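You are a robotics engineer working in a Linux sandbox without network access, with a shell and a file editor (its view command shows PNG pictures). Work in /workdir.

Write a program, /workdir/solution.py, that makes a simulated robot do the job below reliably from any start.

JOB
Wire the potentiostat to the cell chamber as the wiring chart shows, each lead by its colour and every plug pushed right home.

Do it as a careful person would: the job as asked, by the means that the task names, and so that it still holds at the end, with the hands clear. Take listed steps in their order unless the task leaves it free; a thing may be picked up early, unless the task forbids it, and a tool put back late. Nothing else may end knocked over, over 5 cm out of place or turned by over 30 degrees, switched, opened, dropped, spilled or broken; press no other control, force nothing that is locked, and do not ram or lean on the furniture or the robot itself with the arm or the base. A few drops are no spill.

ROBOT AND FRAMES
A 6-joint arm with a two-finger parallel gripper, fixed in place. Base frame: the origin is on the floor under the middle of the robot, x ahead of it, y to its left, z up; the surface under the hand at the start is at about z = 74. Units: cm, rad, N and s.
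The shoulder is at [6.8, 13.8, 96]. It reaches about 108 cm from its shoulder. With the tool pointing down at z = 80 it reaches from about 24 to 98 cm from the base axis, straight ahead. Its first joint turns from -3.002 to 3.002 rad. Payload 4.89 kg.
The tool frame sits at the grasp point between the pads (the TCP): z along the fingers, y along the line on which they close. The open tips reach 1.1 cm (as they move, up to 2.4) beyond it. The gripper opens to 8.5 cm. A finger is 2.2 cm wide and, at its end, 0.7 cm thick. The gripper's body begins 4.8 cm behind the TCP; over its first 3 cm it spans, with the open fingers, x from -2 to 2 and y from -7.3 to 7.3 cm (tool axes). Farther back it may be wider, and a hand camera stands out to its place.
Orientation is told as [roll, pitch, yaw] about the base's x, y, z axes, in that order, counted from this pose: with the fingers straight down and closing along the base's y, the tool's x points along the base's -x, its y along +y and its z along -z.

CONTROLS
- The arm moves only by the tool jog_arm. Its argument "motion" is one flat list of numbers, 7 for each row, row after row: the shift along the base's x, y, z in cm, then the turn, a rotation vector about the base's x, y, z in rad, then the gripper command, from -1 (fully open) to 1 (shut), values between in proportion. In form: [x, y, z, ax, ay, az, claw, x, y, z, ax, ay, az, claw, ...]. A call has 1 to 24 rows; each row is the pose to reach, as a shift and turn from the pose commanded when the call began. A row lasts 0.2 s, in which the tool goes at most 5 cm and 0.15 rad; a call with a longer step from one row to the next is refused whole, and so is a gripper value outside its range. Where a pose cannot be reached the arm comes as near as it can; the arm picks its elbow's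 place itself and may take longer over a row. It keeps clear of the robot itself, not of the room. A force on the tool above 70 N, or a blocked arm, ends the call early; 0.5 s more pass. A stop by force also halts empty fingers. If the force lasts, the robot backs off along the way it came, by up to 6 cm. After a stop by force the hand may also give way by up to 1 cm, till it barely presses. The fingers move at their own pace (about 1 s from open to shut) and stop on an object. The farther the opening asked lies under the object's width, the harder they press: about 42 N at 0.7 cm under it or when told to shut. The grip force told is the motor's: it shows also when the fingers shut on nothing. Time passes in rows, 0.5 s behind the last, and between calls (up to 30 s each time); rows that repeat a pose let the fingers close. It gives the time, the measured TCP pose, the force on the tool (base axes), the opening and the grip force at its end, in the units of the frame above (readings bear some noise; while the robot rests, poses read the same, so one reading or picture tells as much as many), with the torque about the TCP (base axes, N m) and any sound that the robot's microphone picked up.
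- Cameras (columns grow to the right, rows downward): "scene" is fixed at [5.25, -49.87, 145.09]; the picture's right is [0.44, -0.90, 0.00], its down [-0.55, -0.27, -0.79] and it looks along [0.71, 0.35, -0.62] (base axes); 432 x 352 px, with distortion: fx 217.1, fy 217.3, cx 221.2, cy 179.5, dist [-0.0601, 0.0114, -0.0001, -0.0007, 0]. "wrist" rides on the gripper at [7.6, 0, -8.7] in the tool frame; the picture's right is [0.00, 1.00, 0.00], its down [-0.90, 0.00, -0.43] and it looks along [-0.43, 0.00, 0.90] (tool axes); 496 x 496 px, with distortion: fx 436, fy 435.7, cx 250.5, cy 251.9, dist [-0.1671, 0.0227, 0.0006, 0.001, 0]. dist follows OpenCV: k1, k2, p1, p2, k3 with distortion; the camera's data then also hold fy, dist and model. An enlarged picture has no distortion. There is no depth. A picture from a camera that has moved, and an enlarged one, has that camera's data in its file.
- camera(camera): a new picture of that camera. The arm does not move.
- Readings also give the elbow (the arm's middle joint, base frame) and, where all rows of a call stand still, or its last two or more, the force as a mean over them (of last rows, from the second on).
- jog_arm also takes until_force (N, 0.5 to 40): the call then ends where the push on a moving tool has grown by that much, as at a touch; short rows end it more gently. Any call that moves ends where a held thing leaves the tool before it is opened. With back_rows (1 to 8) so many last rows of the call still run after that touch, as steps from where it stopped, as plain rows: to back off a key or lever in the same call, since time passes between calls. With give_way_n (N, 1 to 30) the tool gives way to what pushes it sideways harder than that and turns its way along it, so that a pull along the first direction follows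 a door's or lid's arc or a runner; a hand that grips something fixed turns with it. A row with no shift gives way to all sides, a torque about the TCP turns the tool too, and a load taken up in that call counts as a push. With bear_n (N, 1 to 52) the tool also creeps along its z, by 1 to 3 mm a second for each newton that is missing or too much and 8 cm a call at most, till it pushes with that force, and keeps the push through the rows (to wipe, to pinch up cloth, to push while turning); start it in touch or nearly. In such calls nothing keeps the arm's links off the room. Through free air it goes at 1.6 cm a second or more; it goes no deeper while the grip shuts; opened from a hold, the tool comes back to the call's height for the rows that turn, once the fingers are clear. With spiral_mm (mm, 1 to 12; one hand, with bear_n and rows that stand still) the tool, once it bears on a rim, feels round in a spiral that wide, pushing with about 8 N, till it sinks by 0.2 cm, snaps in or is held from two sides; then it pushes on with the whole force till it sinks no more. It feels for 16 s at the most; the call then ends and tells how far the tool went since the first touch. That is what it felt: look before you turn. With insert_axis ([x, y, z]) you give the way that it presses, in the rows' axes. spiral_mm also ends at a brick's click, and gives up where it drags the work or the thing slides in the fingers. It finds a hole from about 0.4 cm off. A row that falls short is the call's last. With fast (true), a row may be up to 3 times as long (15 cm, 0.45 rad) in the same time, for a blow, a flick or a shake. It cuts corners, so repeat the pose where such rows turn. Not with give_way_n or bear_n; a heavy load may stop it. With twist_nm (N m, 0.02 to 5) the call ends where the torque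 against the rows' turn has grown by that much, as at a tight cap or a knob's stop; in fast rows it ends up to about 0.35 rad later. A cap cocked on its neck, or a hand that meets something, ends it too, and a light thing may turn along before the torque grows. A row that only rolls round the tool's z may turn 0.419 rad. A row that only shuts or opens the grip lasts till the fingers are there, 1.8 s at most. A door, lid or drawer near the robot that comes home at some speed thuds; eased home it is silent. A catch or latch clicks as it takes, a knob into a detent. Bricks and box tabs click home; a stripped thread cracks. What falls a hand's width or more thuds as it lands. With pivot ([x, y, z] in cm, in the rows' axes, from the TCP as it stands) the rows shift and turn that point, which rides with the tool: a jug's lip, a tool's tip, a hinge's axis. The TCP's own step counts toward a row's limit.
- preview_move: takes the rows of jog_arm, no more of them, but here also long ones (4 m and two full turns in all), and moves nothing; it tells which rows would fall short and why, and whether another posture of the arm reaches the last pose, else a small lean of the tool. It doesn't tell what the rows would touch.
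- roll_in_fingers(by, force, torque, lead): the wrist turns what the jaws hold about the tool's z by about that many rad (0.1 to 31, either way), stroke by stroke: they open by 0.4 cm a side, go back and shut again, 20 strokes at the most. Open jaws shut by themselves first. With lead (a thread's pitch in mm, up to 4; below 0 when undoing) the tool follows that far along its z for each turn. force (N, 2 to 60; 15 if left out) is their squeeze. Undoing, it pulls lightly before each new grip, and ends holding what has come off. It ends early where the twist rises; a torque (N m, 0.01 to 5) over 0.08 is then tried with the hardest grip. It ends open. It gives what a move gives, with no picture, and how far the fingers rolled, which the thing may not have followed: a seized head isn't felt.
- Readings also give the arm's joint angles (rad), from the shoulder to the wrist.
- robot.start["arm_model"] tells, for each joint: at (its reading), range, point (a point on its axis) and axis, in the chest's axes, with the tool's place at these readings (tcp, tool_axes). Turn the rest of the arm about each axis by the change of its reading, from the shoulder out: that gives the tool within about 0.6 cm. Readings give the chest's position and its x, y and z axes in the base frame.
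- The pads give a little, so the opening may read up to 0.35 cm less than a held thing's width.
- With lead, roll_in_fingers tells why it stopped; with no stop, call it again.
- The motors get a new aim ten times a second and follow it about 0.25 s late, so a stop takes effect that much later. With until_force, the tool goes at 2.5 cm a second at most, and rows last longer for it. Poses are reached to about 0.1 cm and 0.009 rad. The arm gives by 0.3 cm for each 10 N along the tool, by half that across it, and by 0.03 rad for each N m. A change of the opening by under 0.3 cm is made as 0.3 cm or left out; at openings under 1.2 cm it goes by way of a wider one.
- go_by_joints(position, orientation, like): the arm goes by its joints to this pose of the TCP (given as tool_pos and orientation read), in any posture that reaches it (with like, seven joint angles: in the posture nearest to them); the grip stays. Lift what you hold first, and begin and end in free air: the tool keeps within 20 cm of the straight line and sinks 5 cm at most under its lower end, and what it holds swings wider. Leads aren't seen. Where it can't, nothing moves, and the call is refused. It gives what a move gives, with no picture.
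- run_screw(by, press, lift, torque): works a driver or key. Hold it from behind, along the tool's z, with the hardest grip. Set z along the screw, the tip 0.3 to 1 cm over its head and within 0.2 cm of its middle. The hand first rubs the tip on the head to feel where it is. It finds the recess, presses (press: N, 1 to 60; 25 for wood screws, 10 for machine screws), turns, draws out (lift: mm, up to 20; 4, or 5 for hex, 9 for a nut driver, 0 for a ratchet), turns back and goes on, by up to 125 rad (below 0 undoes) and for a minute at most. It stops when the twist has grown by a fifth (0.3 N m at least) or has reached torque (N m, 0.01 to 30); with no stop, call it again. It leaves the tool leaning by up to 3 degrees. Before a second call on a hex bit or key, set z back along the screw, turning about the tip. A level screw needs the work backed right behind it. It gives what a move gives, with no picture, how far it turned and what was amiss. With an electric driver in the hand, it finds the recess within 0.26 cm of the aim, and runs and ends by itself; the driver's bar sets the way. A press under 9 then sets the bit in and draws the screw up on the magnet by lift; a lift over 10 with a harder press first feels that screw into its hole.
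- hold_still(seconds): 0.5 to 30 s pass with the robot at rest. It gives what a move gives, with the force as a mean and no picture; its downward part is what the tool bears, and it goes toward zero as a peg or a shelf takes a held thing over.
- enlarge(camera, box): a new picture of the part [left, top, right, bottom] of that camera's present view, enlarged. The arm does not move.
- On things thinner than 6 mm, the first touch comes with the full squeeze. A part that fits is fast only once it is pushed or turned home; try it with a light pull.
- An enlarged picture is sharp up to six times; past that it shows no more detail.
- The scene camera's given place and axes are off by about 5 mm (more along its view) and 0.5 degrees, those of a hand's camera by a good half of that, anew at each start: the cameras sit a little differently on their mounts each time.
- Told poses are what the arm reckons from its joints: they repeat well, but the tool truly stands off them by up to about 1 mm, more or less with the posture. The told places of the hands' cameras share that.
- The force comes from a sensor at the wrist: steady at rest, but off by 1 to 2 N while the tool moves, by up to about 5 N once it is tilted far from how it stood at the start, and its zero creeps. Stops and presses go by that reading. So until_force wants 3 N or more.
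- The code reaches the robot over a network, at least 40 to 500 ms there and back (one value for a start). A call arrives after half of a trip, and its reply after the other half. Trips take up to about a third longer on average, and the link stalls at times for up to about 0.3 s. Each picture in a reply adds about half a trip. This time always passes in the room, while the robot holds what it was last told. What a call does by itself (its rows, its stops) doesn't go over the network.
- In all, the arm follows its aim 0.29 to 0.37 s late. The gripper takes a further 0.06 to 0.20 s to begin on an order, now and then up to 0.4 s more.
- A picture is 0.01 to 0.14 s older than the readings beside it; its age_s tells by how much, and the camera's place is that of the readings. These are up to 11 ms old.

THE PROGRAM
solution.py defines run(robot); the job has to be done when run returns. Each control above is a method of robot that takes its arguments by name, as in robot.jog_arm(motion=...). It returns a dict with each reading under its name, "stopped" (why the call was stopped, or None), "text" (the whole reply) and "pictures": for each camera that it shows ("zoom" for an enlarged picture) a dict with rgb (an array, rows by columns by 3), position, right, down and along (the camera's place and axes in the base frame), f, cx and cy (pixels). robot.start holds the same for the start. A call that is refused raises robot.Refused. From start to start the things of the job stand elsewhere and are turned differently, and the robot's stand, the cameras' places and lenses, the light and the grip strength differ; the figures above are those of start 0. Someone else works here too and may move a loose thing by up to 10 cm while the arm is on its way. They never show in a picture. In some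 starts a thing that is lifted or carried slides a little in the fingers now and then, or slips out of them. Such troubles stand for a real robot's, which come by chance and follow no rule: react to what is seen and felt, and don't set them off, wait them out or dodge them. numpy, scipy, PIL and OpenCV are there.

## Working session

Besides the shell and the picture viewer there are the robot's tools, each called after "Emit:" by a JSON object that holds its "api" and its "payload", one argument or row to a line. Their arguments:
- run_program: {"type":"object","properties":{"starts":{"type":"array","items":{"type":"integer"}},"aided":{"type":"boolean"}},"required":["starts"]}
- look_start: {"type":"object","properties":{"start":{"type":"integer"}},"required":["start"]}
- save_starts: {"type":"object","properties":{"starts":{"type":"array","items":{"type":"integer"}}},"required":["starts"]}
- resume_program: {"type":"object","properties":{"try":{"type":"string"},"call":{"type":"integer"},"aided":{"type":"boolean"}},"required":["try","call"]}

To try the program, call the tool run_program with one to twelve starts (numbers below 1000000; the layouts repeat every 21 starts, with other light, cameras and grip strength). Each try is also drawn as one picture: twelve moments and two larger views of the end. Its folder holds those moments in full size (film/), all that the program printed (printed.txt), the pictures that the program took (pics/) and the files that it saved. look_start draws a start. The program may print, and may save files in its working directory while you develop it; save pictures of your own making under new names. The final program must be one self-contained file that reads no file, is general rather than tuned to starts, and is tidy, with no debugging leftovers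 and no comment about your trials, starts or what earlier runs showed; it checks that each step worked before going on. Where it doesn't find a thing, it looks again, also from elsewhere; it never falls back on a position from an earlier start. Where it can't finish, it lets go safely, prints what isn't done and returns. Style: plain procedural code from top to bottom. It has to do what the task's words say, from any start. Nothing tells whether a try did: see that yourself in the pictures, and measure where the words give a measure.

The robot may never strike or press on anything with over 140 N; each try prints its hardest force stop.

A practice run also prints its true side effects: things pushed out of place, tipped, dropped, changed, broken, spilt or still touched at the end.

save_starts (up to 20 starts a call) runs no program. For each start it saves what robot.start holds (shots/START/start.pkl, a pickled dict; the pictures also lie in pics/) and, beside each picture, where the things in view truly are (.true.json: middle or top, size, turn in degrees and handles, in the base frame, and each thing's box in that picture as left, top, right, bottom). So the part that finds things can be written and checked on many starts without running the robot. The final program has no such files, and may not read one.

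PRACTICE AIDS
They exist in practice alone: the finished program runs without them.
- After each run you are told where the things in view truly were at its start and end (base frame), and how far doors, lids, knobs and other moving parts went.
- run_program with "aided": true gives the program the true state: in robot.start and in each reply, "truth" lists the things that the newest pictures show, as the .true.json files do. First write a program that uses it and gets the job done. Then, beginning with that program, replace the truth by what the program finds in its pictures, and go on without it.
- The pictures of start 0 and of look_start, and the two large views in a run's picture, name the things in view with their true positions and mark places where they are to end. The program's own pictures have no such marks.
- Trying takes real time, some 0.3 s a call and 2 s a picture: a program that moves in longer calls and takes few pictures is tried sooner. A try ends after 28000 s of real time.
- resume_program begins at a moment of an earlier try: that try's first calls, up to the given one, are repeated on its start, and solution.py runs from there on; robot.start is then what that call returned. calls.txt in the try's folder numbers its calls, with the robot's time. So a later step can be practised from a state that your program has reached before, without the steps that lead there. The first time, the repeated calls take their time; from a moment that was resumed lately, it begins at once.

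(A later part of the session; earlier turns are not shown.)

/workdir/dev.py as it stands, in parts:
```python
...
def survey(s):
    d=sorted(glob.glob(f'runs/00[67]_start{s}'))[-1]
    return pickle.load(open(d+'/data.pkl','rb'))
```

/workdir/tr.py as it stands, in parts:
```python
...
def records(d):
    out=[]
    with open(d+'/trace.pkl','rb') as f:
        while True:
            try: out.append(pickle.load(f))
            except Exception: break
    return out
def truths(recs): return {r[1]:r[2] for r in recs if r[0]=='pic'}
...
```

```bash
cd /workdir; cat src/p4_arm.py src/p5_steps.py
```

```text
# ---------------------------------------------------------------- the arm and its camera

def hand_pose(job):
    """The TCP's (x, y, z, roll, pitch, yaw), with the yaw counted as the wrist is wound."""
    pose = np.r_[job['now']['tool_pos'], job['now']['orientation']]
    joints = job['now']['joint angles']
    pose[5] += 2 * np.pi * np.round((joints[0] - joints[6] - pose[5]) / (2 * np.pi))
    return pose


def wound(point, heading):
    """The yaw nearest to a heading that the wrist can take with the TCP over that point."""
    turn = np.arctan2(point[1], point[0] - 6) - np.arcsin(min(1, 13.4 / np.hypot(point[0] - 6, point[1])))
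    return turn + np.clip(wrap(heading - turn), -3.03, 3.03)


def jog(job, steps, **limits):
    """Runs rows of shift and turn with the present grip; tells whether they ran to their end."""
    claw = float(np.clip(1 - 2 * job['opening'] / 8.52, -1, 1))
    job['now'] = job['robot'].jog_arm(motion=[float(value) for step in steps for value in (*step, claw)], **limits)
    return not job['now']['stopped']


def move(job, goal, stride=4.5, **limits):
    """Goes straight to a pose of the TCP; tells whether it got there unhindered."""
    for _ in range(12):
        here = hand_pose(job)
        way = np.asarray(goal, float) - here
        count = int(np.ceil(max(np.linalg.norm(way[:3]) / stride, np.linalg.norm(way[3:]) / 0.14, 1)))
        steps = [[*way[:3] * part, *Rotation.from_matrix(
                  tool_axes(here[3:] + way[3:] * part) @ tool_axes(here[3:]).T).as_rotvec()]
                 for part in np.arange(1, min(count, 20) + 1) / count]
        if not jog(job, steps, **limits):
            return False
        if count <= 20:
            break
    return np.linalg.norm(hand_pose(job)[:3] - goal[:3]) < 1


def shift(job, offset, stride=4.5, **limits):
    return move(job, hand_pose(job) + [*offset, 0, 0, 0], stride, **limits)


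def rise_to(job, height, **limits):
    gap = height - hand_pose(job)[2]
    return gap < 0.3 or shift(job, gap * UP, **limits)


def set_grip(job, opening):
    job['opening'] = opening
    jog(job, [np.zeros(6)])


def holds_plug(job):
    return 0.9 < job['now']['gripper_width'] < 1.45


def finish_view(job, picture):
    return dict(make_view(picture, job['mount']), tcp=np.array(job['now']['tool_pos']),
                tool=tool_axes(job['now']['orientation']), opening=job['now']['gripper_width'])


def look(job):
    return finish_view(job, job['robot'].camera(camera='wrist')['pictures']['wrist'])


def look_closely(job, point, reach):
    """An enlarged view of what lies within reach of a point."""
    lens, pose = job['lens'], hand_pose(job)
    tool = tool_axes(pose[3:])
    camera = dict(lens, at=pose[:3] + tool @ lens['at'], axes=lens['axes'] @ tool.T)
    half = np.clip(reach * lens['f'] / np.linalg.norm(point - camera['at']), 42, lens['size'] / 2)
    u, v = np.clip(project(camera, point), half, lens['size'] - half)
    box = [int(u - half), int(v - half), int(u + half), int(v + half)]
    return finish_view(job, job['robot'].enlarge(camera='wrist', box=box)['pictures']['zoom'])


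def facing(job, point, distance, yaw, pitch, above=0.0):
    """The pose of the TCP from which the camera sees a point at that distance, above its middle by an angle."""
    tool = tool_axes([0, pitch, yaw])
    sight = tool @ ([0, -np.sin(above), np.cos(above)] @ job['lens']['axes'])
    return np.r_[point - distance * sight - tool @ job['lens']['at'], 0, pitch, yaw]


# ---------------------------------------------------------------- getting to know the bench

def begin(robot):
    """The record of the job, with the hand camera's place on the tool."""
    view = mounted(robot.start['pictures']['wrist'], np.zeros(6))
    tool = tool_axes(robot.start['orientation'])
    lens = {key: view[key] for key in ('f', 'fy', 'cx', 'cy', 'dist') if key in view}
    lens.update(at=(view['at'] - robot.start['tool_pos']) @ tool, axes=view['axes'] @ tool, size=len(view['rgb']))
    return {'robot': robot, 'now': robot.start, 'lens': lens, 'mount': np.zeros(6), 'opening': WIDE,
            'boxes': {}, 'faces': {}, 'edge': 0.0, 'seated': set(), 'seen': {}}


def overview(job, x, pitch):
    """Views from high up along the whole bench."""
    rise_to(job, CARRY)
    views = []
    for y in (-20, 4, 28, 52)[::1 if hand_pose(job)[1] < 16 else -1]:
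        move(job, [x, y, OVERVIEW, 0, pitch, 0])
        views.append(look(job))
    return views


def find_boxes(job):
    """Finds both boxes, the bench's edge and where the leads lie."""
    views = []
    for x, pitch in ((32, -0.15), (36, -0.45), (48, -0.1)):
        views += overview(job, x, pitch)
        found = {name: find_panel(views, name, (38, -35), (88, 60)) for name in LABELS}
        if all(matches.sum() > 1.6 for _, matches in found.values()):
            break
    else:
        return False
    job['boxes'] = {name: pose for name, (pose, _) in found.items()}
    job['edge'] = find_bench_edge(views, min(pose[0] for pose in job['boxes'].values()))
    spotted = {colour: [] for colour in CHART}
    for view in views:
        plan = map_bench(job, view, (job['edge'] - 2, view['at'][1] - 30), (88, view['at'][1] + 30))
        for colour in CHART:
            spotted[colour] += spot_plugs(plan, colour)
    for colour, entries in spotted.items():
        if entries:
            job['seen'][colour] = middle_of(max(entries, key=lambda entry: entry[0])[1])
    return True


def measure_boxes(job):
    """Views each panel from three sides, which fixes its pose and the camera's mount, and learns its lettering."""
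    sightings, fronts = [], {}
    for name in sorted(LABELS, key=lambda name: abs(job['boxes'][name][1] - hand_pose(job)[1])):
        pose = job['boxes'][name]
        middle = place(pose, SOCKETS[2] + UP)
        for turn, pitch in ((0.5, -0.3), (-0.5, -0.3), (0, -0.6)):
            move(job, facing(job, middle, 26, pose[2] + turn, pitch, 0.1))
            fronts[name] = view = look_closely(job, middle, 11)
            pose, matches = find_panel([view], name, pose[:2] - 14, pose[:2] + 14)
            if matches.sum() < 1.2:
                pose = job['boxes'][name]
                continue
            job['boxes'][name] = pose
            for index in np.flatnonzero(matches > 0.3):
                centre, clarity = find_socket(view, place(pose, SOCKETS[index]), pose[2], 0.42)
                sightings.append((view, name, index, project(view, centre)))
    if any(sum(entry[1] == name for entry in sightings) < 4 for name in LABELS):
        return False
    job['mount'], job['boxes'] = adjust(sightings, job['boxes'])
    job['faces'] = {name: lettering(mounted(fronts[name], job['mount']), job['boxes'][name]) for name in LABELS}
    return True


# ---------------------------------------------------------------- taking a plug

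def socket_of(colour, name):
    return LABELS[name].index(CHART[colour][list(LABELS).index(name)])


def socket_place(job, colour, name, out=0.0):
    """The middle of the socket that takes that lead, or a point so far in front of it."""
    return place(job['boxes'][name], SOCKETS[socket_of(colour, name)] - [out, 0, 0])


def is_seated(job, view, colour, plug):
    """Whether a plug that was spotted on the bench's plan is really one that sits in a socket."""
    sight = unit(middle_of(plug) - view['at'])
    return any(np.linalg.norm(np.cross(socket_place(job, colour, name, BODY / 2) - view['at'], sight)) < 1.5
               for name in LABELS if (colour, name) in job['seated'])


def plugs_near(job, view, colour, point, reach):
    """The plan round a point and the loose plugs of that colour on it."""
    plan = map_bench(job, view, point[:2] - reach, point[:2] + reach)
    return plan, [(match, plug) for match, plug in spot_plugs(plan, colour) if not is_seated(job, view, colour, plug)]


def find_plugs(job, colour, count):
    """Looks for so many loose plugs of a lead, first where it should lie and then all over the bench."""
    front = min(pose[0] for pose in job['boxes'].values())
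    spots = [np.array([x, y, BENCH]) for x in (front - 12, front + 8) for y in (-35, -12, 12, 35, 58)]
    if colour in job['seen']:
        spots = sorted(spots + [job['seen'][colour]], key=lambda spot: np.linalg.norm(spot - job['seen'][colour]))
    rise_to(job, CARRY)
    job['opening'] = WIDE
    found = []
    for spot in spots:
        station = facing(job, spot, 44, 0, 0.1)
        station[0] = max(station[0], 32)
        move(job, station)
        plan, spotted = plugs_near(job, look(job), colour, spot, 28)
        for _, guess in spotted[:4]:
            if len(found) < count and all(np.linalg.norm(guess[:3] - plug[:3]) > 1.1 for plug, _ in found):
                near, again = plugs_near(job, look_closely(job, middle_of(guess), 7), colour, middle_of(guess), 6)
                found += [(plug, near) for match, plug in again if match > 0.72
                          and all(np.linalg.norm(middle_of(plug) - middle_of(other)) > 1.1 for other, _ in found)]
        if len(found) >= count or (found and spot is not spots[0]):
            break
    return found


def grip_pose(plug):
    point = plug[:3] - GRIP_BACK * pin_axis(plug)
    return np.array([point[0], point[1], max(point[2], BENCH + PLUG_RADIUS) + 2.0, 0, 0, wound(point, plug[3])])


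def room_for_hand(job, pose):
    """How far the hand, down at that pose, stays from the boxes and the seated plugs; below 0 it would touch."""
    room = np.inf
    for name, box in job['boxes'].items():
        depth, width, _ = BOX_SIZE[name]
        blocks = [((depth / 2, 0), (depth / 2, width / 2), (2.0, 5.5))]
        blocks += [((-PLUG_END / 2, SOCKETS[socket_of(colour, name), 1]), (PLUG_END / 2, PLUG_RADIUS), (1.1, 2.3))
                   for colour, where in job['seated'] if where == name]
        for middle, half, (along, across) in blocks:
            hand = place(pose[[0, 1, 5]], lattice(np.linspace(-along, along, 5), np.linspace(-across, across, 11), [0]))
            room = min(room, (np.abs(in_axes_of(box, hand)[:, :2] - middle) - half).max(-1).min())
    return room


def clutter(plan, plug):
    """How much cord lies where the fingers would come down, from 0 to 1."""
    cords = np.max([plan[colour] for colour in CHART], 0)
    along = np.linspace(-1.2, 1.2, 9) - GRIP_BACK
    return sum(read_plan(plan, cords, plug[[0, 1, 3]], along, side * np.linspace(1.0, 2.0, 5)) for side in (-1, 1)) / 2


def best_plug(job, found):
    """The plug that is easiest to take and can be turned to the panels without putting a loop in its cord."""
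    def cost(entry):
        plug, plan = entry
        pose = grip_pose(plug)
        others = [in_axes_of(plug[[0, 1, 3]], other[:3])[1] for other, _ in found if other is not plug]
        loops = any(left * pose[5] < 0 for left in others)
        return (10 * (room_for_hand(job, pose) < 0) + 8 * clutter(plan, plug) + 0.5 * loops
                + 3 * abs(wrap(pose[5] - plug[3])))
    return min(found, key=cost)[0]


def take_plug(job, colour, plug):
    """Views a plug from close by and grips it; gives its pose in the hand (ahead, left, up, yaw, rise) or None."""
    job['opening'] = AJAR
    for _ in range(3):
        hover, views = grip_pose(plug), []
        hover[2] = CARRY
        for aside in (5, 0):
            move(job, hover + [*(aside * level_axes(hover[5])[1] + aside / 5 * UP), 0, 0, 0])
            views.append(look_closely(job, middle_of(plug), 5.5))
        plan, spotted = plugs_near(job, views[-1], colour, middle_of(plug), 6)
        spotted = [entry for match, entry in spotted if match > 0.65]
        if not spotted:
            return None
        before, plug = plug, min(spotted, key=lambda entry: np.linalg.norm(middle_of(entry) - middle_of(plug)))
        if np.linalg.norm(plug[:3] - before[:3]) < 1.5 and abs(wrap(plug[3] - before[3])) < 0.3:
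            break
    plug, _ = fit_plug(views, plug, 0.003)
    pose = grip_pose(plug)
    if room_for_hand(job, pose) < 0:
        return None
    pose[2] = max(pose[2], BENCH + FINGERTIP + (0.4 if clutter(plan, plug) > 0.04 else 0.18))
    move(job, np.r_[pose[:2], BENCH + 11, pose[3:]])
    if not move(job, pose, 0.5, until_force=8) and hand_pose(job)[2] > pose[2] + 0.3:
        return None
    set_grip(job, SHUT)
    if not holds_plug(job):
        set_grip(job, AJAR)
        return None
    offset = level_axes(pose[5]) @ (plug[:3] - hand_pose(job)[:3])
    return np.array([offset[0], 0, offset[2], 0, plug[4]])


# ---------------------------------------------------------------- plugging in

def carry(job, colour, name):
    """Brings the held plug along the front of the boxes to where the camera faces its socket."""
    box = job['boxes'][name]
    goal = facing(job, socket_place(job, colour, name), 25, box[2], -0.7, 0.14)
    here = hand_pose(job)
    lane = min(place(pose, [0, side, 0])[0] for pose in job['boxes'].values() for side in (-10, 10)) - 9
    toward = unit(np.r_[goal[:2] - here[:2], 0])
    way = [here + [0, 0, 2, 0, 0, 0], np.r_[here[:2] + 3 * toward[:2] * (here[0] < lane + 4), CARRY, here[3:]]]
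    if here[0] > lane + 4:
        way.append(np.r_[lane, here[1], CARRY, here[3:]])
    way += [np.r_[goal[:3], 0, 0, goal[5]], goal]
    return all(move(job, pose, 1.5, until_force=12) for pose in way) and holds_plug(job)


def check_box(job, name):
    """Follows a box's pose in the present view; tells whether it was seen."""
    pose, likeness = follow_box(look(job), job['faces'][name], job['boxes'][name])
    if likeness > 0.55:
        job['boxes'][name] = pose
    return likeness > 0.55


def plug_in_hand(pose, held):
    """The held plug's pose with the TCP at that pose."""
    axes = (tool_axes(pose[3:]) * [-1, 1, -1]).T
    return np.r_[pose[:3] + held[:3] @ axes, pose[5] + held[3], held[4] - pose[4]]


def hold_of(pose, plug):
    """The inverse of plug_in_hand."""
    axes = (tool_axes(pose[3:]) * [-1, 1, -1]).T
    return np.r_[axes @ (plug[:3] - pose[:3]), plug[3] - pose[5], plug[4] + pose[4]]


def aimed(held, point, yaw):
    """The pose of the TCP that puts the held plug's tip at a point, as level as the hand may lean."""
    pose = np.array([0, 0, 0, 0, np.clip(held[4] - np.clip(held[4], -0.02, 0.02), -0.2, 0.08), yaw])
    plug = plug_in_hand(pose, held)
    pose[:3] = point - plug[:3] - PIN * pin_axis(plug)
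    return pose


def sight_pin(job, colour, name, held):
    """From one view of both: the plug's pose in the hand and its socket's middle, or None for what isn't seen."""
    box, pose = job['boxes'][name], hand_pose(job)
    plug = plug_in_hand(pose, held)
    view = look_closely(job, plug[:3] - 0.1 * pin_axis(plug), 4.2)
    plug, match = fit_plug([view], plug, 0.003)
    socket, clarity = find_socket(view, socket_place(job, colour, name), box[2], 0.5)
    socket = view['at'] + (socket - view['at']) * (BENCH + SOCKETS[0, 2] - view['at'][2]) / (socket - view['at'])[2]
    return hold_of(pose, plug) if match > 0.3 else None, socket if clarity > 0.2 else None


def push(job, inward, distance, force):
    """Creeps along the socket's axis till the force is reached; tells whether a snap was heard."""
    count = int(np.clip(np.ceil(distance / 0.1), 1, 24))
    jog(job, [[*inward * distance * (row + 1) / count, 0, 0, 0] for row in range(count)], until_force=force)
    return 'snap' in str(job['now'].get('heard'))


def insert(job, colour, name, held):
    """Aims the held plug at its socket and pushes it home."""
    yaw = job['boxes'][name][2]
    inward = level_axes(yaw)[0]
    goal = aimed(held, socket_place(job, colour, name, STAND_OFF), yaw)
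    move(job, goal + [*(5 * UP - 1.5 * inward), 0, 0, 0])
    if not move(job, goal, 0.5, until_force=6):
        return False
    held, socket = sight_pin(job, colour, name, held)
    if held is None or socket is None:
        return False
    home = aimed(held, socket + PIN * inward, yaw)
    for _ in range(2):
        move(job, home - [*(PIN + 0.4) * inward, 0, 0, 0], 0.5)
    snapped = push(job, inward, PIN + 0.9, 9)
    short = (home - hand_pose(job))[:3] @ inward
    if short > PIN - 0.5:
        look_closely(job, socket, 2)
        jog(job, [np.zeros(6)] * 3, bear_n=10, spiral_mm=5, insert_axis=inward.tolist())
    for force in (16, 24):
        if not snapped:
            snapped = push(job, inward, (home - hand_pose(job))[:3] @ inward + force / 25, force)
    return snapped


def let_go(job):
    set_grip(job, 2.3)
    rise_to(job, CARRY)


def wire_lead(job, colour):
    """Plugs in both ends of a lead, the far box first so that the other end stays on its own side."""
    for _ in range(4):
        open_ends = [name for name in LABELS if (colour, name) not in job['seated']]
        if not open_ends:
            break
        found = find_plugs(job, colour, len(open_ends))
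        if not found:
            break
        plug = best_plug(job, found)
        job['seen'][colour] = middle_of(plug)
        name = max(open_ends, key=lambda name: np.linalg.norm(socket_place(job, colour, name) - plug[:3]))
        held = take_plug(job, colour, plug)
        if held is None:
            continue
        if carry(job, colour, name) and check_box(job, name) and insert(job, colour, name, held):
            job['seated'].add((colour, name))
            let_go(job)
            anchor = socket_place(job, colour, name, 12)
            job['seen'][colour] = anchor + unit(plug[:3] - anchor) * min(38, np.linalg.norm(plug[:3] - anchor))
        else:
            let_go(job)
            return


def run(robot):
    job = begin(robot)
    if not (find_boxes(job) and measure_boxes(job)):
        print('Not done: the boxes were not found.')
        return
    for colour in CHART:
        wire_lead(job, colour)
    print(sorted(job['seated']))
    overview(job, 32, -0.15)
```

```bash
cd /workdir; cat tracer.py devsol.py ins.py tr.py mont.py dev.py; ls runs tmp
```

```text
"""dev only: traces core's steps into log.txt / trace.pkl"""
import numpy as np, pickle, time, traceback, importlib.util, shutil
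def fmt(v,d=0):
        if 'robot' in v: return 'job'
        if 'log' in v: return 'view#%s'%v.get('n')
        if 'grid' in v: return 'plan'
        return '{'+', '.join(f'{k}:{fmt(x)}' for k,x in v.items())+'}'
    if isinstance(v,np.ndarray): return str(np.round(v,3).tolist()) if v.size<=12 else f'array{v.shape}'
    if isinstance(v,(list,tuple)): return '['+', '.join(fmt(x) for x in v[:6])+(' ...' if len(v)>6 else '')+']'
    if isinstance(v,(float,np.floating)): return '%.3f'%v
    return str(v)
def slim(v):
        if 'robot' in v: return {k:slim(x) for k,x in v.items() if k not in('robot','now')}
        if 'grid' in v: return 'plan'
        return {k:slim(x) for k,x in v.items() if k not in('log','rgb')}
    if isinstance(v,(list,tuple)): return [slim(x) for x in v]
    if isinstance(v,set): return set(v)
    if isinstance(v,np.ndarray): return v.copy()
    return v
SKIP={'wrap','unit','level_axes','tool_axes','place','in_axes_of','pin_axis','lattice','bench_grid','climb','mounted','make_view','project','sample','hidden_by','contrast','socket_match','lettering','map_bench','read_plan','plug_match','middle_of','outline_match','hand_pose','wound','jog','move','shift','rise_to','set_grip','holds_plug','finish_view','look','look_closely','facing','socket_of','socket_place','is_seated','grip_pose','plug_in_hand','hold_of','aimed','spot_plugs','run','begin','box_gap','across_axes'}
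def traced(robot,entry='run',prepare=None):
    shutil.copy('/workdir/core.py','core_used.py')
    spec=importlib.util.spec_from_file_location('core','/workdir/core.py'); core=importlib.util.module_from_spec(spec); spec.loader.exec_module(core)
    st={'n':0,'d':0,'truth':None}; f=open('log.txt','w',buffering=1); pk=open('trace.pkl','wb')
    def log(*a): print('  '*st['d']+' '.join(map(str,a)),file=f)
    class Proxy:
        start=robot.start; Refused=robot.Refused
        def __getattr__(self,name):
            def call(**kw):
                r=getattr(robot,name)(**kw); st['n']+=1
                if r.get('pictures'):
                    for p in r['pictures'].values(): p['n']=st['n']
                    st['truth']=r.get('truth'); log(f"#{st['n']} {name} {kw.get('camera')} {kw.get('box','')}")
                    pickle.dump(('pic',st['n'],st['truth']),pk)
                elif 'tool_pos' in r:
                    ex={k:fmt(v) for k,v in kw.items() if k!='motion'}
                    log(f"#{st['n']} t{r['clock']:.0f} {name if name!='jog_arm' else len(kw['motion'])//7} {ex or ''} {r['tool_pos']} {r['orientation']} F{r['force']} w{r['gripper_width']}",*(['STOP',str(r['stopped'])[:110]] if r['stopped'] else []),*(['HEARD',r['heard']] if r.get('heard') else []))
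                return r
            return call
    def hook(name,fn):
        def w(*a,**k):
            n0=st['n']; big=any(isinstance(x,dict) and 'robot' in x for x in a) and name not in('room_for_hand','plugs_near','push','best_plug')
            args=slim(a)
            if big: log('>',name,fmt(list(a[1:]))); st['d']+=1
            try: r=fn(*a,**k)
            finally:
                if big: st['d']-=1
            log('<',name,'' if big else fmt([x for x in a if not(isinstance(x,dict) and 'robot' in x)])[:150],'=',fmt(r)[:400])
            pickle.dump(('call',name,n0,st['n'],args,slim(r)),pk); pk.flush()
            return r
        return w
    for name,fn in list(vars(core).items()):
        if callable(fn) and getattr(fn,'__module__',None)=='core' and name not in SKIP: setattr(core,name,hook(name,fn))
    core.print=lambda *a:(print(*a),log('PRINT',*a))
    try:
        if prepare: prepare(core,Proxy(),log)
        else: core.run(Proxy())
    except Exception:
        log(traceback.format_exc()); print(traceback.format_exc()[-600:])
import sys; sys.path.insert(0,'/workdir')
from tracer import traced
def run(robot): traced(robot)
import sys,re
for d in sys.argv[1:]:
    print('==',d); on=False
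    for l in open(d+'/log.txt'):
        t=l.strip()
        if t.startswith('> insert'): on=True; k=0
        if on and (t.startswith(('> insert','< sight_pin','< insert')) or 'until_force' in t and "'6'" not in t or 'spiral' in t or 'STOP' in t):
            t=re.sub(r"STOP stopped in row (\d+): the force on the tool changed.*?(HEARD|$)",r"S\1 \2",t).replace("'until_force': ",'')
            print('  ' if not t.startswith('> ins') else '',t[:190])
        if t.startswith('< insert'): on=False
        if re.match(r'< (carry|check_box|take_plug)  = (False|None)',t) or t.startswith(('PRINT','Traceback')): print(t)
import pickle, numpy as np, glob, importlib
from dev import load
import core
def records(d):
    out=[]
    with open(d+'/trace.pkl','rb') as f:
        while True:
            try: out.append(pickle.load(f))
            except Exception: break
    return out
def truths(recs): return {r[1]:r[2] for r in recs if r[0]=='pic'}
def calls(recs,name): return [r for r in recs if r[0]=='call' and r[1]==name]
import functools
@functools.lru_cache(None)
def picmap(d):
    fs=[f for f in glob.glob(f'{d}/pics/*.png') if int(f.split('/')[-1].split('_')[0])>0]
    fs.sort(key=lambda f:int(f.split('/')[-1].split('_')[0]))
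    ns=[r[1] for r in records(d) if r[0]=='pic']
    return dict(zip(ns,fs[len(fs)-len(ns):])) if len(fs)>=len(ns) else dict(zip(ns,fs))
def picfile(d,n): return picmap(d).get(n)
def revive(d,v):
    p=load(picfile(d,v['n'])); w=dict(v); w['rgb']=p['rgb']; w['log']=core.make_view(p,np.zeros(6))['log']; return w
def true_plug(truth,colour,near):
    c=[t for t in truth or [] if t['name']==colour+' plug']
    if not c: return None
    t=min(c,key=lambda t:np.linalg.norm(np.array(t['centre'])-near[:3]))
    return t if np.linalg.norm(np.array(t['centre'])-near[:3])<4 else None
import sys
from PIL import Image, ImageDraw
def mont(files,out,cols=3,scale=1.0,labels=None):
    ims=[Image.open(f).convert('RGB') if isinstance(f,str) else Image.fromarray(f) for f in files]
    w=int(max(i.width for i in ims)*scale);h=int(max(i.height for i in ims)*scale)
    rows=(len(ims)+cols-1)//cols
    M=Image.new('RGB',(w*min(cols,len(ims)),h*rows))
    d=ImageDraw.Draw(M)
    for k,i in enumerate(ims):
        if scale!=1: i=i.resize((int(i.width*scale),int(i.height*scale)),Image.LANCZOS)
        M.paste(i,((k%cols)*w,(k//cols)*h))
        t=labels[k] if labels else (files[k].split('/')[-1] if isinstance(files[k],str) else str(k))
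        d.text(((k%cols)*w+3,(k//cols)*h+3),t,fill=(255,255,0))
    M.save(out)
if __name__=='__main__':
    mont(sys.argv[4:],sys.argv[1],int(sys.argv[2]),float(sys.argv[3]))
import json, numpy as np, cv2, glob, pickle
from PIL import Image
def load(path):
    j=json.load(open(path.replace('.png','.json')))
    p={k:(np.array(v) if isinstance(v,list) else v) for k,v in j.items()}
    p['rgb']=np.array(Image.open(path).convert('RGB'))
    return p
def axes(p): return np.array([p['right'],p['down'],p['along']])
def ray(p,uv):
    uv=np.array(uv,float).reshape(-1,2)
    K=np.array([[p['f'],0,p['cx']],[0,p.get('fy',p['f']),p['cy']],[0,0,1]])
    n=cv2.undistortPoints(uv.reshape(-1,1,2),K,np.array(p.get('dist',np.zeros(5)),float)).reshape(-1,2)
    return np.c_[n,np.ones(len(n))]@axes(p)
def onplane(p,uv,o,n):
    d=ray(p,uv); t=((np.array(o)-p['position'])@n)/(d@n)
    return p['position']+d*t[:,None]
def project(p,P):
    q=(np.asarray(P,float)-p['position'])@axes(p).T
    z=np.maximum(q[...,2],1e-3); x=q[...,0]/z; y=q[...,1]/z
    bad=(q[...,2]<1)
    if 'dist' in p:
        k1,k2,p1,p2,k3=p['dist']; r=x*x+y*y; bad|=r>1.2
        g=1+r*(k1+r*(k2+r*k3))
        x,y=x*g+2*p1*x*y+p2*(r+2*x*x),y*g+p1*(r+2*y*y)+2*p2*x*y
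    uv=np.stack([p['f']*x+p['cx'],p.get('fy',p['f'])*y+p['cy']],-1); uv[bad]=-1e3
    return uv
def ortho(p,xs,ys,z):
    X,Y=np.meshgrid(xs,ys,indexing='ij'); uv=project(p,np.stack([X,Y,np.full_like(X,z)],-1)).astype(np.float32)
    return cv2.remap(p['rgb'],uv[...,0],uv[...,1],cv2.INTER_LINEAR),uv
def survey(s):
    d=sorted(glob.glob(f'runs/00[67]_start{s}'))[-1]
    return pickle.load(open(d+'/data.pkl','rb'))
runs:
002_start1
003_start0
004_start0
005_start0
006_start0
006_start1
006_start12
006_start18
006_start2
006_start3
006_start4
006_start5
006_start6
006_start7
006_start8
006_start9
007_start10
007_start11
007_start12
007_start13
007_start14
007_start15
007_start16
007_start17
007_start19
008_start18
008_start2
009_start0
010_start0
010_start14
010_start3
010_start6

tmp:
a.png
boxes0.pkl
boxes1.pkl
boxes10.pkl
boxes11.pkl
boxes12.pkl
boxes13.pkl
boxes14.pkl
boxes15.pkl
boxes16.pkl
boxes17.pkl
boxes18.pkl
boxes19.pkl
boxes2.pkl
boxes3.pkl
boxes4.pkl
boxes5.pkl
boxes6.pkl
boxes7.pkl
boxes8.pkl
boxes9.pkl
flip.py
inhand.pkl
m_scene0.png
m_scene1.png
m_wrist0.png
m_wrist1.png
oa0.png
oa1.png
orthoall.py
shape.py
shape2.py
shape3.py
t_plugs.py
```

```bash
cd /workdir; ls runs/010_start6 runs/010_start6/film; sed -n 1,60p runs/010_start6/calls.txt | cut -c1-120 | tail -5; python3 - <<'E'
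from dev import *
d=survey(0)
print(type(d), d.keys() if isinstance(d,dict) else len(d))
import tr
recs=tr.records('runs/010_start6'); T=tr.truths(recs); k=sorted(T)[3]
for t in T[k]: print({a:(np.round(b,2).tolist() if not isinstance(b,(str,dict)) else b) for a,b in t.items()})
E
```

```text
runs/010_start6:
calls.txt
core_used.py
film
film.png
log.txt
pics
printed.txt
solution.py
trace.pkl

runs/010_start6/film:
00_0s.png
01_26s.png
02_55s.png
03_85s.png
04_113s.png
05_146s.png
06_198s.png
07_250s.png
08_319s.png
09_398s.png
10_501s.png
11_604s.png
56 122.2 s jog_arm
57 124.1 s jog_arm
58 126.0 s jog_arm
59 130.4 s jog_arm
60 137.6 s jog_arm
<class 'list'> 3
{'name': 'yellow lead', 'centre': [68.2, 58.6, 74.2], 'corners': [[77.3, 63.9, 74.2], [56.4, 56.3, 74.6], [58.0, 52.2, 74.6], [78.6, 60.9, 74.2]], 'top_z': 74.6}
{'name': 'yellow plug', 'centre': [53.2, 55.0, 74.6], 'size': [1.2, 1.2, 5.2], 'yaw': -68.0, 'tilt': 90, 'foot_top_z': [74.0, 75.2]}
{'name': 'yellow plug', 'centre': [54.8, 50.9, 74.6], 'size': [1.2, 1.2, 5.2], 'yaw': -68.0, 'tilt': 90, 'foot_top_z': [74.0, 75.2]}
{'name': 'blue lead', 'centre': [60.7, 42.0, 74.2], 'corners': [[50.4, 48.2, 74.6], [48.9, 44.1, 74.6], [69.9, 36.9, 74.2], [70.9, 40.3, 74.2]], 'top_z': 74.6}
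{'name': 'blue plug', 'centre': [47.3, 49.4, 74.6], 'size': [1.2, 1.2, 5.2], 'yaw': -111.0, 'tilt': 90, 'foot_top_z': [74.0, 75.2]}
{'name': 'blue plug', 'centre': [45.7, 45.3, 74.6], 'size': [1.2, 1.2, 5.2], 'yaw': -111.0, 'tilt': 90, 'foot_top_z': [74.0, 75.2]}
{'name': 'red lead', 'centre': [49.4, 21.6, 74.2], 'corners': [[41.6, 30.8, 74.6], [38.9, 27.4, 74.6], [56.1, 13.9, 74.2], [58.5, 16.3, 74.2]], 'top_z': 74.6}
{'name': 'red plug', 'centre': [39.0, 32.9, 74.6], 'size': [1.2, 1.2, 5.2], 'yaw': -129.0, 'tilt': 90, 'foot_top_z': [74.0, 75.2]}
{'name': 'red plug', 'centre': [36.2, 29.5, 74.6], 'size': [1.2, 1.2, 5.2], 'yaw': -129.0, 'tilt': 90, 'foot_top_z': [74.0, 75.2]}
{'name': 'white lead', 'centre': [67.7, -23.0, 74.2], 'corners': [[56.9, -17.9, 74.6], [55.9, -21.4, 74.6], [77.3, -27.3, 74.2], [78.1, -24.8, 74.2]], 'top_z': 74.6}
{'name': 'green lead', 'centre': [51.5, -25.9, 74.2], 'corners': [[61.8, -23.6, 74.2], [39.6, -24.5, 74.6], [39.9, -28.9, 74.6], [62.0, -26.3, 74.2]], 'top_z': 74.6}
{'name': 'green plug', 'centre': [36.5, -29.1, 74.6], 'size': [1.2, 1.2, 5.2], 'yaw': -86.0, 'tilt': 90, 'foot_top_z': [74.0, 75.2]}
```

View /workdir/tmp/oa0.png

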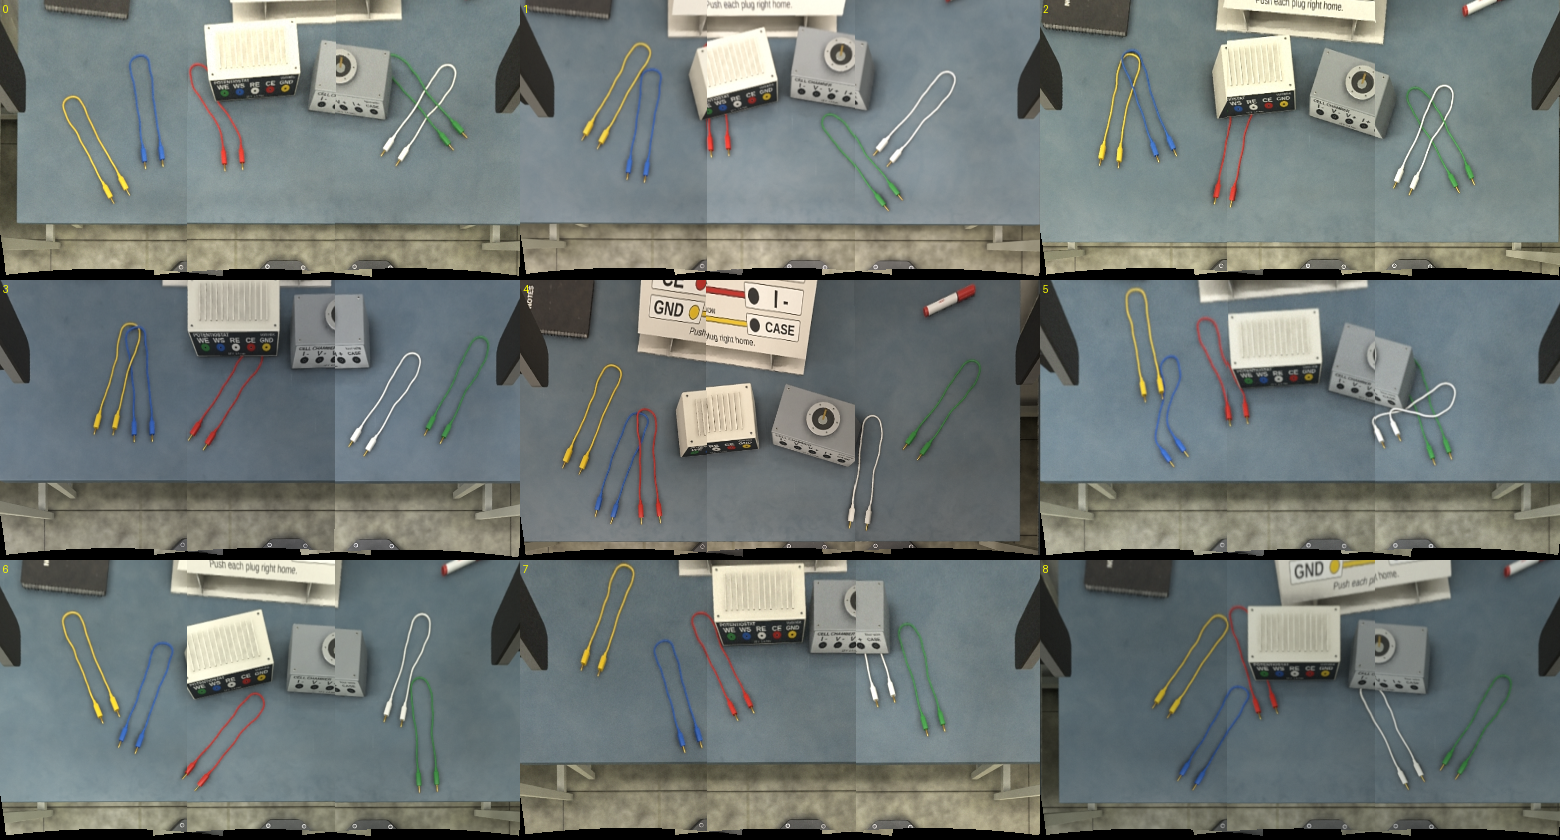

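View /workdir/tmp/oa1.png

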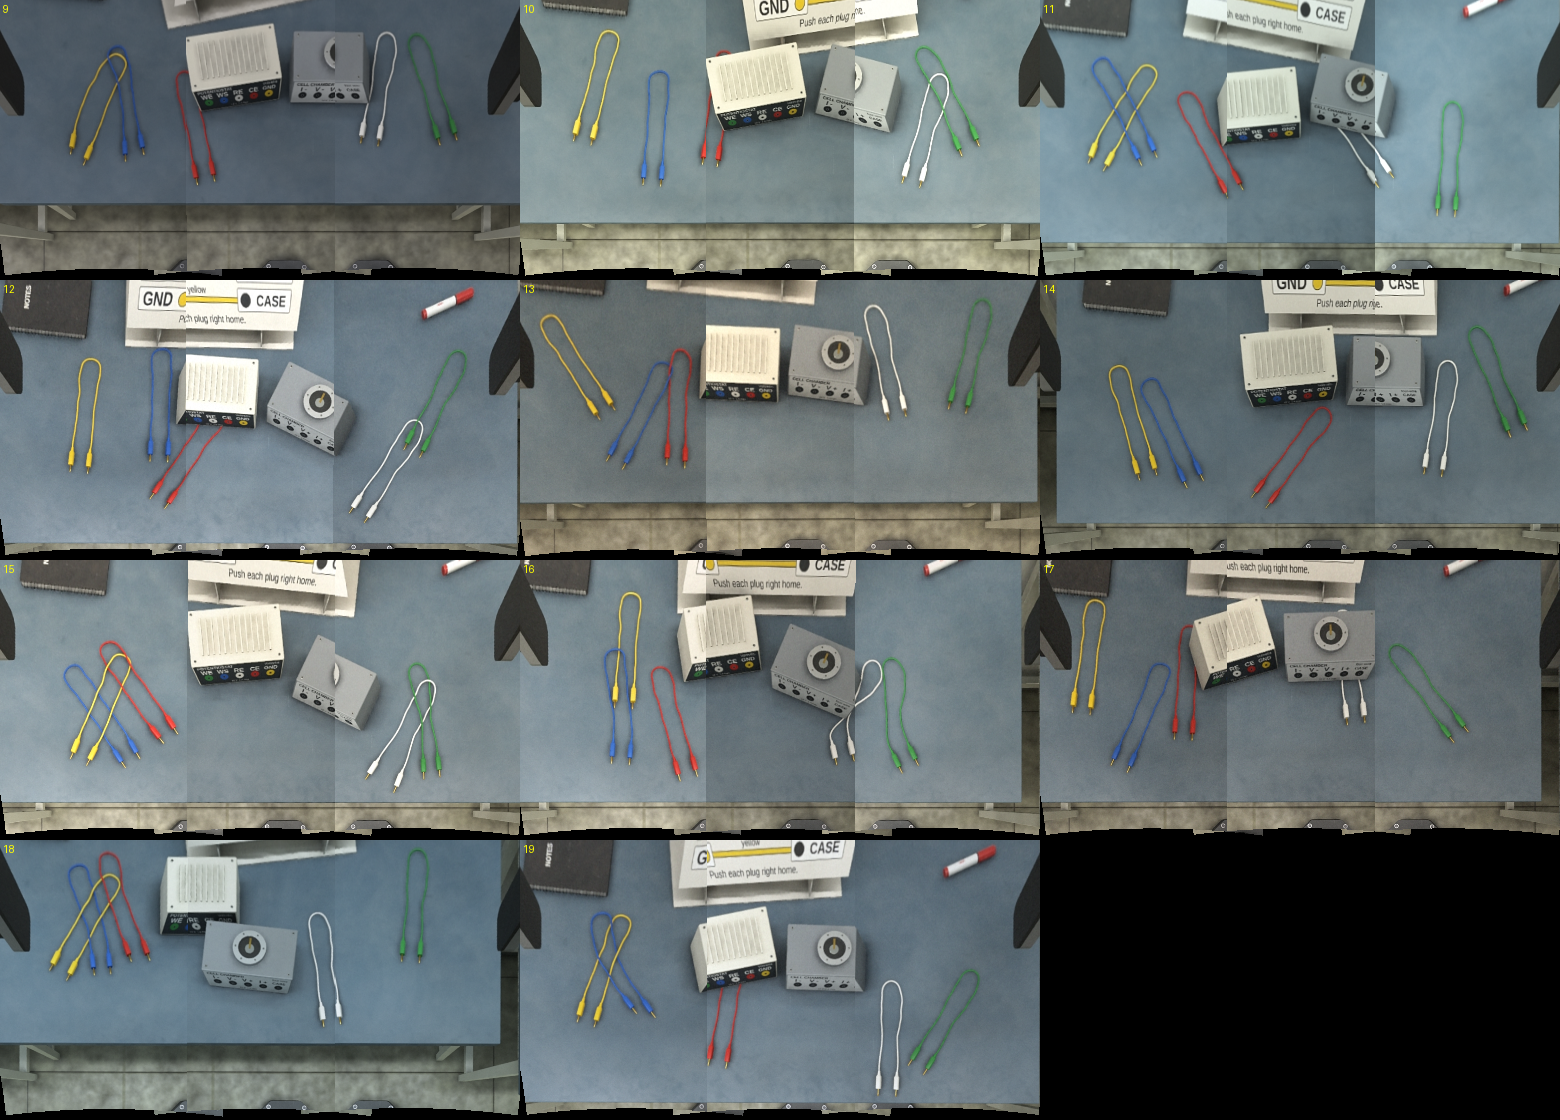

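```bash
cd /workdir; python3 ins.py runs/010_start3 | cut -c1-175 | head -70; grep -n -A14 "> carry \[red" runs/010_start3/log.txt | cut -c1-170 | head -34
```

```text
== runs/010_start3
 > insert [red, chamber, [1.992, 0.0, -1.989, 0.0, 0.01]]
   < sight_pin  = [[2.024, -0.053, -2.045, -0.005, 0.025], [69.208, 4.916, 77.0]]
   #41 t78 24 {'9'} [66.69, 4.91, 79.08] [-0.005, 0.007, 0.024] F[-0.3, -0.3, -0.4] w1.23 S19 
   #42 t82 12 {'16'} [67.27, 4.93, 79.09] [-0.007, 0.014, 0.022] F[-1.5, -0.2, -0.4] w1.23 S12 HEARD snap
   < insert  = True
 > insert [red, potentiostat, [2.006, 0.0, -1.916, 0.0, 0.015]]
   < sight_pin  = [[1.994, -0.016, -1.978, 0.0, 0.025], [72.313, 17.49, 77.0]]
   #65 t127 24 {'9'} [69.76, 17.51, 79.05] [0.005, 0.007, -0.002] F[-0.2, 0.7, -0.3] w1.23 S18 
   #66 t130 13 {'16'} [70.29, 17.5, 79.03] [0.005, 0.007, -0.002] F[-2.4, 0.7, 1.2] w1.23 S13 HEARD snap
   < insert  = True
 > insert [white, potentiostat, [1.987, 0.0, -1.999, 0.0, 0.01]]
   < sight_pin  = [[1.883, -0.045, -1.988, 0.0, 0.03], [72.308, 21.075, 77.0]]
   #89 t179 24 {'9'} [68.69, 21.16, 78.96] [0.005, 0.012, -0.002] F[-1.2, 0.0, 0.0] w1.23 S8 
   #91 t184 3 {'bear_n': '10', 'spiral_mm': '5', 'insert_axis': '[1.000, -0.002, 0.000]'} [69.91, 21.13, 79.14] [0.002, 0.023, -0.002] F[-2.1, 0.4, 0.0] w1.23 STOP stopped in 
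   #92 t186 12 {'16'} [69.94, 21.14, 79.16] [0.0, 0.031, -0.003] F[-1.7, 0.5, -0.6] w1.23 S7 
   #93 t190 15 {'24'} [70.46, 21.16, 79.07] [0.0, 0.031, -0.003] F[-3.3, -0.9, 0.3] w1.23 S15 HEARD snap
   < insert  = True
 > insert [white, chamber, [2.019, 0.0, -1.954, 0.0, 0.02]]
   < sight_pin  = [[1.899, 0.0, -1.942, 0.0, 0.015], [69.254, 1.326, 77.0]]
   #116 t238 24 {'9'} [66.74, 1.3, 79.04] [0.0, 0.0, 0.026] F[0.4, 0.2, 0.6] w1.23 S18 
   #117 t240 13 {'16'} [67.19, 1.31, 79.05] [0.0, 0.001, 0.026] F[5.5, 0.2, -1.5] w1.23 S9 HEARD snap
   < insert  = True
 > insert [blue, chamber, [2.042, 0.0, -2.013, 0.0, 0.01]]
   < sight_pin  = [[2.043, -0.06, -2.072, 0.0, 0.01], [69.345, -2.295, 77.0]]
   #142 t302 24 {'9'} [66.78, -2.28, 79.14] [0.0, 0.005, 0.025] F[-0.6, -0.3, 0.2] w1.23 S18 
   #143 t305 12 {'16'} [67.31, -2.29, 79.14] [-0.002, 0.01, 0.023] F[-2.6, 0.0, 2.7] w1.23 S12 HEARD snap
   < insert  = True
 > insert [blue, potentiostat, [1.96, 0.0, -1.944, 0.0, 0.02]]
   < sight_pin  = [[1.961, -0.03, -1.986, 0.0, 0.005], [72.358, 24.695, 77.0]]
   #166 t347 24 {'9'} [68.75, 24.73, 78.99] [-0.002, 0.0, 0.007] F[-0.5, -0.2, -0.3] w1.23 S8 
   #168 t352 3 {'bear_n': '10', 'spiral_mm': '5', 'insert_axis': '[1.000, 0.000, 0.000]'} [69.91, 24.73, 79.12] [-0.005, 0.023, 0.007] F[-1.8, -0.3, -0.2] w1.23 STOP stopped i
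   #169 t354 12 {'16'} [69.94, 24.74, 79.14] [-0.007, 0.033, 0.007] F[-2.5, -0.3, -0.7] w1.23 S7 
   #170 t358 15 {'24'} [70.53, 24.76, 78.97] [-0.007, 0.038, 0.007] F[-1.0, 0.5, -0.2] w1.23 S15 HEARD snap
   < insert  = True
 > insert [green, potentiostat, [1.981, 0.0, -2.001, 0.0, 0.015]]
   < sight_pin  = [[1.937, -0.015, -2.033, 0.0, 0.02], [72.387, 28.33, 77.0]]
   #195 t423 24 {'9'} [68.77, 28.35, 79.02] [0.0, 0.007, -0.002] F[0.0, 0.0, 0.5] w1.23 S9 
   #197 t428 3 {'bear_n': '10', 'spiral_mm': '5', 'insert_axis': '[1.000, 0.000, 0.000]'} [69.98, 28.36, 79.16] [0.0, 0.017, -0.001] F[-2.3, 0.2, 0.2] w1.23 STOP stopped in ro
   #198 t430 12 {'16'} [70.37, 28.37, 79.11] [0.0, 0.017, -0.001] F[7.3, 0.6, -3.0] w1.23 S9 HEARD snap
   < insert  = True
 > insert [green, chamber, [2.004, 0.0, -1.996, 0.0, 0.015]]
   < sight_pin  = [[2.071, -0.039, -2.193, -0.005, 0.04], [69.442, -5.86, 77.0]]
   #221 t474 24 {'9'} [66.91, -5.86, 79.25] [-0.005, 0.03, 0.016] F[0.7, -0.8, -0.6] w1.23 S19 
   #222 t476 12 {'16'} [67.07, -5.85, 79.25] [-0.002, 0.03, 0.016] F[0.1, -0.5, -1.2] w1.23 S8 
   #223 t480 14 {'24'} [67.48, -5.84, 79.17] [-0.003, 0.037, 0.014] F[-2.6, -1.7, -0.4] w1.23 S14 HEARD snap
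   < insert  = True
 > insert [yellow, chamber, [2.058, 0.0, -2.008, 0.0, 0.01]]
   < sight_pin  = [[1.984, -0.015, -2.013, 0.0, 0.02], [69.525, -9.469, 77.0]]
   #247 t536 24 {'9'} [65.87, -9.53, 79.0] [0.0, 0.005, 0.023] F[-0.9, 1.2, 2.0] w1.23 S9 
   #249 t540 3 {'bear_n': '10', 'spiral_mm': '5', 'insert_axis': '[1.000, 0.023, 0.000]'} [67.06, -9.5, 79.1] [-0.005, 0.019, 0.024] F[-1.2, 0.0, -0.6] w1.23 STOP stopped in r
   #250 t542 12 {'16'} [67.14, -9.49, 79.14] [-0.003, 0.03, 0.024] F[-1.2, 0.0, -0.2] w1.23 S8 
   #251 t546 14 {'24'} [67.87, -9.55, 79.01] [-0.003, 0.04, 0.026] F[-20.9, -1.3, 3.0] w1.23 HEARD snap
   < insert  = True
 > insert [yellow, potentiostat, [1.996, 0.0, -1.89, 0.0, 0.045]]
   < sight_pin  = [[2.134, -0.024, -1.911, 0.005, 0.215], [72.314, 13.92, 77.0]]
   #274 t591 24 {'9'} [69.07, 14.01, 78.68] [-0.003, 0.094, -0.005] F[-6.7, 2.3, -0.1] w1.23 S15 
   #275 t596 20 {'16'} [70.68, 13.84, 78.69] [-0.004, 0.092, -0.007] F[-14.3, -2.5, -0.9] w1.23
   #276 t598 7 {'24'} [71.3, 13.8, 78.65] [-0.007, 0.092, -0.01] F[-14.9, -3.1, -0.1] w1.23
   < insert  = False
PRINT [('blue', 'chamber'), ('blue', 'potentiostat'), ('green', 'chamber'), ('green', 'potentiostat'), ('red', 'chamber'), ('red', 'potentiostat'), ('white', 'chamber'), ('whi
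93:  > carry [red, chamber]
94-    #31 t49 2 {'until_force': '12'} [54.55, 31.3, 78.65] [-0.004, 0.002, 2.578] F[-0.6, -0.1, -1.1] w1.23
95-    #32 t53 6 {'until_force': '12'} [55.16, 28.31, 86.46] [0.003, -0.002, 2.58] F[-0.2, 0.3, -1.5] w1.23
96-    #33 t64 19 {'until_force': '12'} [59.51, 4.59, 88.65] [-0.002, -0.002, 0.019] F[0.1, 0.7, -0.2] w1.23
97-    #34 t66 5 {'until_force': '12'} [59.51, 4.76, 88.75] [-0.005, -0.698, 0.028] F[-1.1, 0.7, 1.6] w1.23
98-  < carry  = True
99-  > check_box [chamber]
100-    #35 camera wrist 
101-    < follow_box [view#35, array(1330,), [69.363, -2.302, 0.024]] = [[69.351, -2.24, 0.024], 0.782]
102-  < check_box  = True
103-  > insert [red, chamber, [1.992, 0.0, -1.989, 0.0, 0.01]]
104-    #36 t68 5  [62.14, 4.79, 83.92] [0.0, 0.0, 0.025] F[0.2, -0.2, 0.0] w1.23
105-    #37 t71 11 {'until_force': '6'} [63.55, 4.81, 79.01] [-0.002, 0.0, 0.025] F[-0.1, 0.1, 0.1] w1.23
106-    > sight_pin [red, chamber, [1.992, 0.0, -1.989, 0.0, 0.01]]
107-      #38 enlarge wrist [123, 240, 379, 496]
--
145:  > carry [red, potentiostat]
146-    #55 t103 2 {'until_force': '12'} [51.12, 25.75, 78.62] [-0.002, 0.002, 2.316] F[0.0, 0.2, -0.3] w1.23
147-    #56 t107 6 {'until_force': '12'} [53.58, 23.9, 86.56] [-0.002, 0.002, 2.314] F[-0.4, 0.6, -1.3] w1.23
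148-    #57 t112 17 {'until_force': '12'} [62.73, 17.5, 88.63] [0.005, 0.0, 0.009] F[-0.8, 0.1, -0.3] w1.23
149-    #58 t114 6 {'until_force': '12'} [62.64, 17.48, 88.75] [0.004, -0.701, -0.003] F[-1.3, 0.6, 1.8] w1.23
150-  < carry  = True
151-  > check_box [potentiostat]
152-    #59 camera wrist 
153-    < follow_box [view#59, array(1330,), [72.346, 21.073, 0.0]] = [[72.358, 21.035, 0.0], 0.962]
154-  < check_box  = True
155-  > insert [red, potentiostat, [2.006, 0.0, -1.916, 0.0, 0.015]]
156-    #60 t117 6  [65.3, 17.39, 83.82] [-0.003, 0.003, -0.003] F[-0.4, 0.1, 0.3] w1.23
157-    #61 t120 11 {'until_force': '6'} [66.77, 17.5, 78.93] [0.002, -0.005, -0.002] F[-0.3, 0.0, 0.4] w1.23
158-    > sight_pin [red, potentiostat, [2.006, 0.0, -1.916, 0.0, 0.015]]
159-      #62 enlarge wrist [122, 239, 379, 496]
```

```bash
cd /workdir; ls; python3 - <<'E'
from dev import *
import tr
for s in (1,2,3,18):
    d=survey(s)
    T=[x for x in d if isinstance(x,list)]
    print(s,[type(x) for x in d])
    break
E
ls shots 2>/dev/null | head -30 | tr '\n' ' '; cat tmp/orthoall.py | head -20
```

```text
__pycache__
build.sh
core.py
dev.py
devsol.py
ins.py
lib0.py
mont.py
pics
runs
shots
solution.py
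src
start0
tmp
tr.py
tracer.py
v1.py
1 [<class 'dict'>, <class 'dict'>, <class 'dict'>]
0 1 10 11 12 13 14 15 16 17 18 19 2 3 4 5 6 7 8 9 import sys; sys.path.insert(0,'/workdir')
from dev import *; from mont import mont
ims=[]
for s in range(20):
    d=survey(s)
    xs=np.arange(92,22,-0.25); ys=np.arange(80,-50,-0.25)
    out=np.zeros((len(xs),len(ys),3),np.uint8); best=np.full(out.shape[:2],1e9)
    for e in d[:3]:
        im,uv=ortho(e['pic'],xs,ys,74.3)
        c=np.abs(uv[...,0]-250)+1000*((uv.min(-1)<0)|(uv.max(-1)>495))
        m=(c<best)&(c<1000); out[m]=im[m]; best[m]=c[m]
    ims.append(out)
mont(ims[:9],'tmp/oa0.png',3,1.0,[str(i) for i in range(9)])
mont(ims[9:],'tmp/oa1.png',3,1.0,[str(i) for i in range(9,20)])
```

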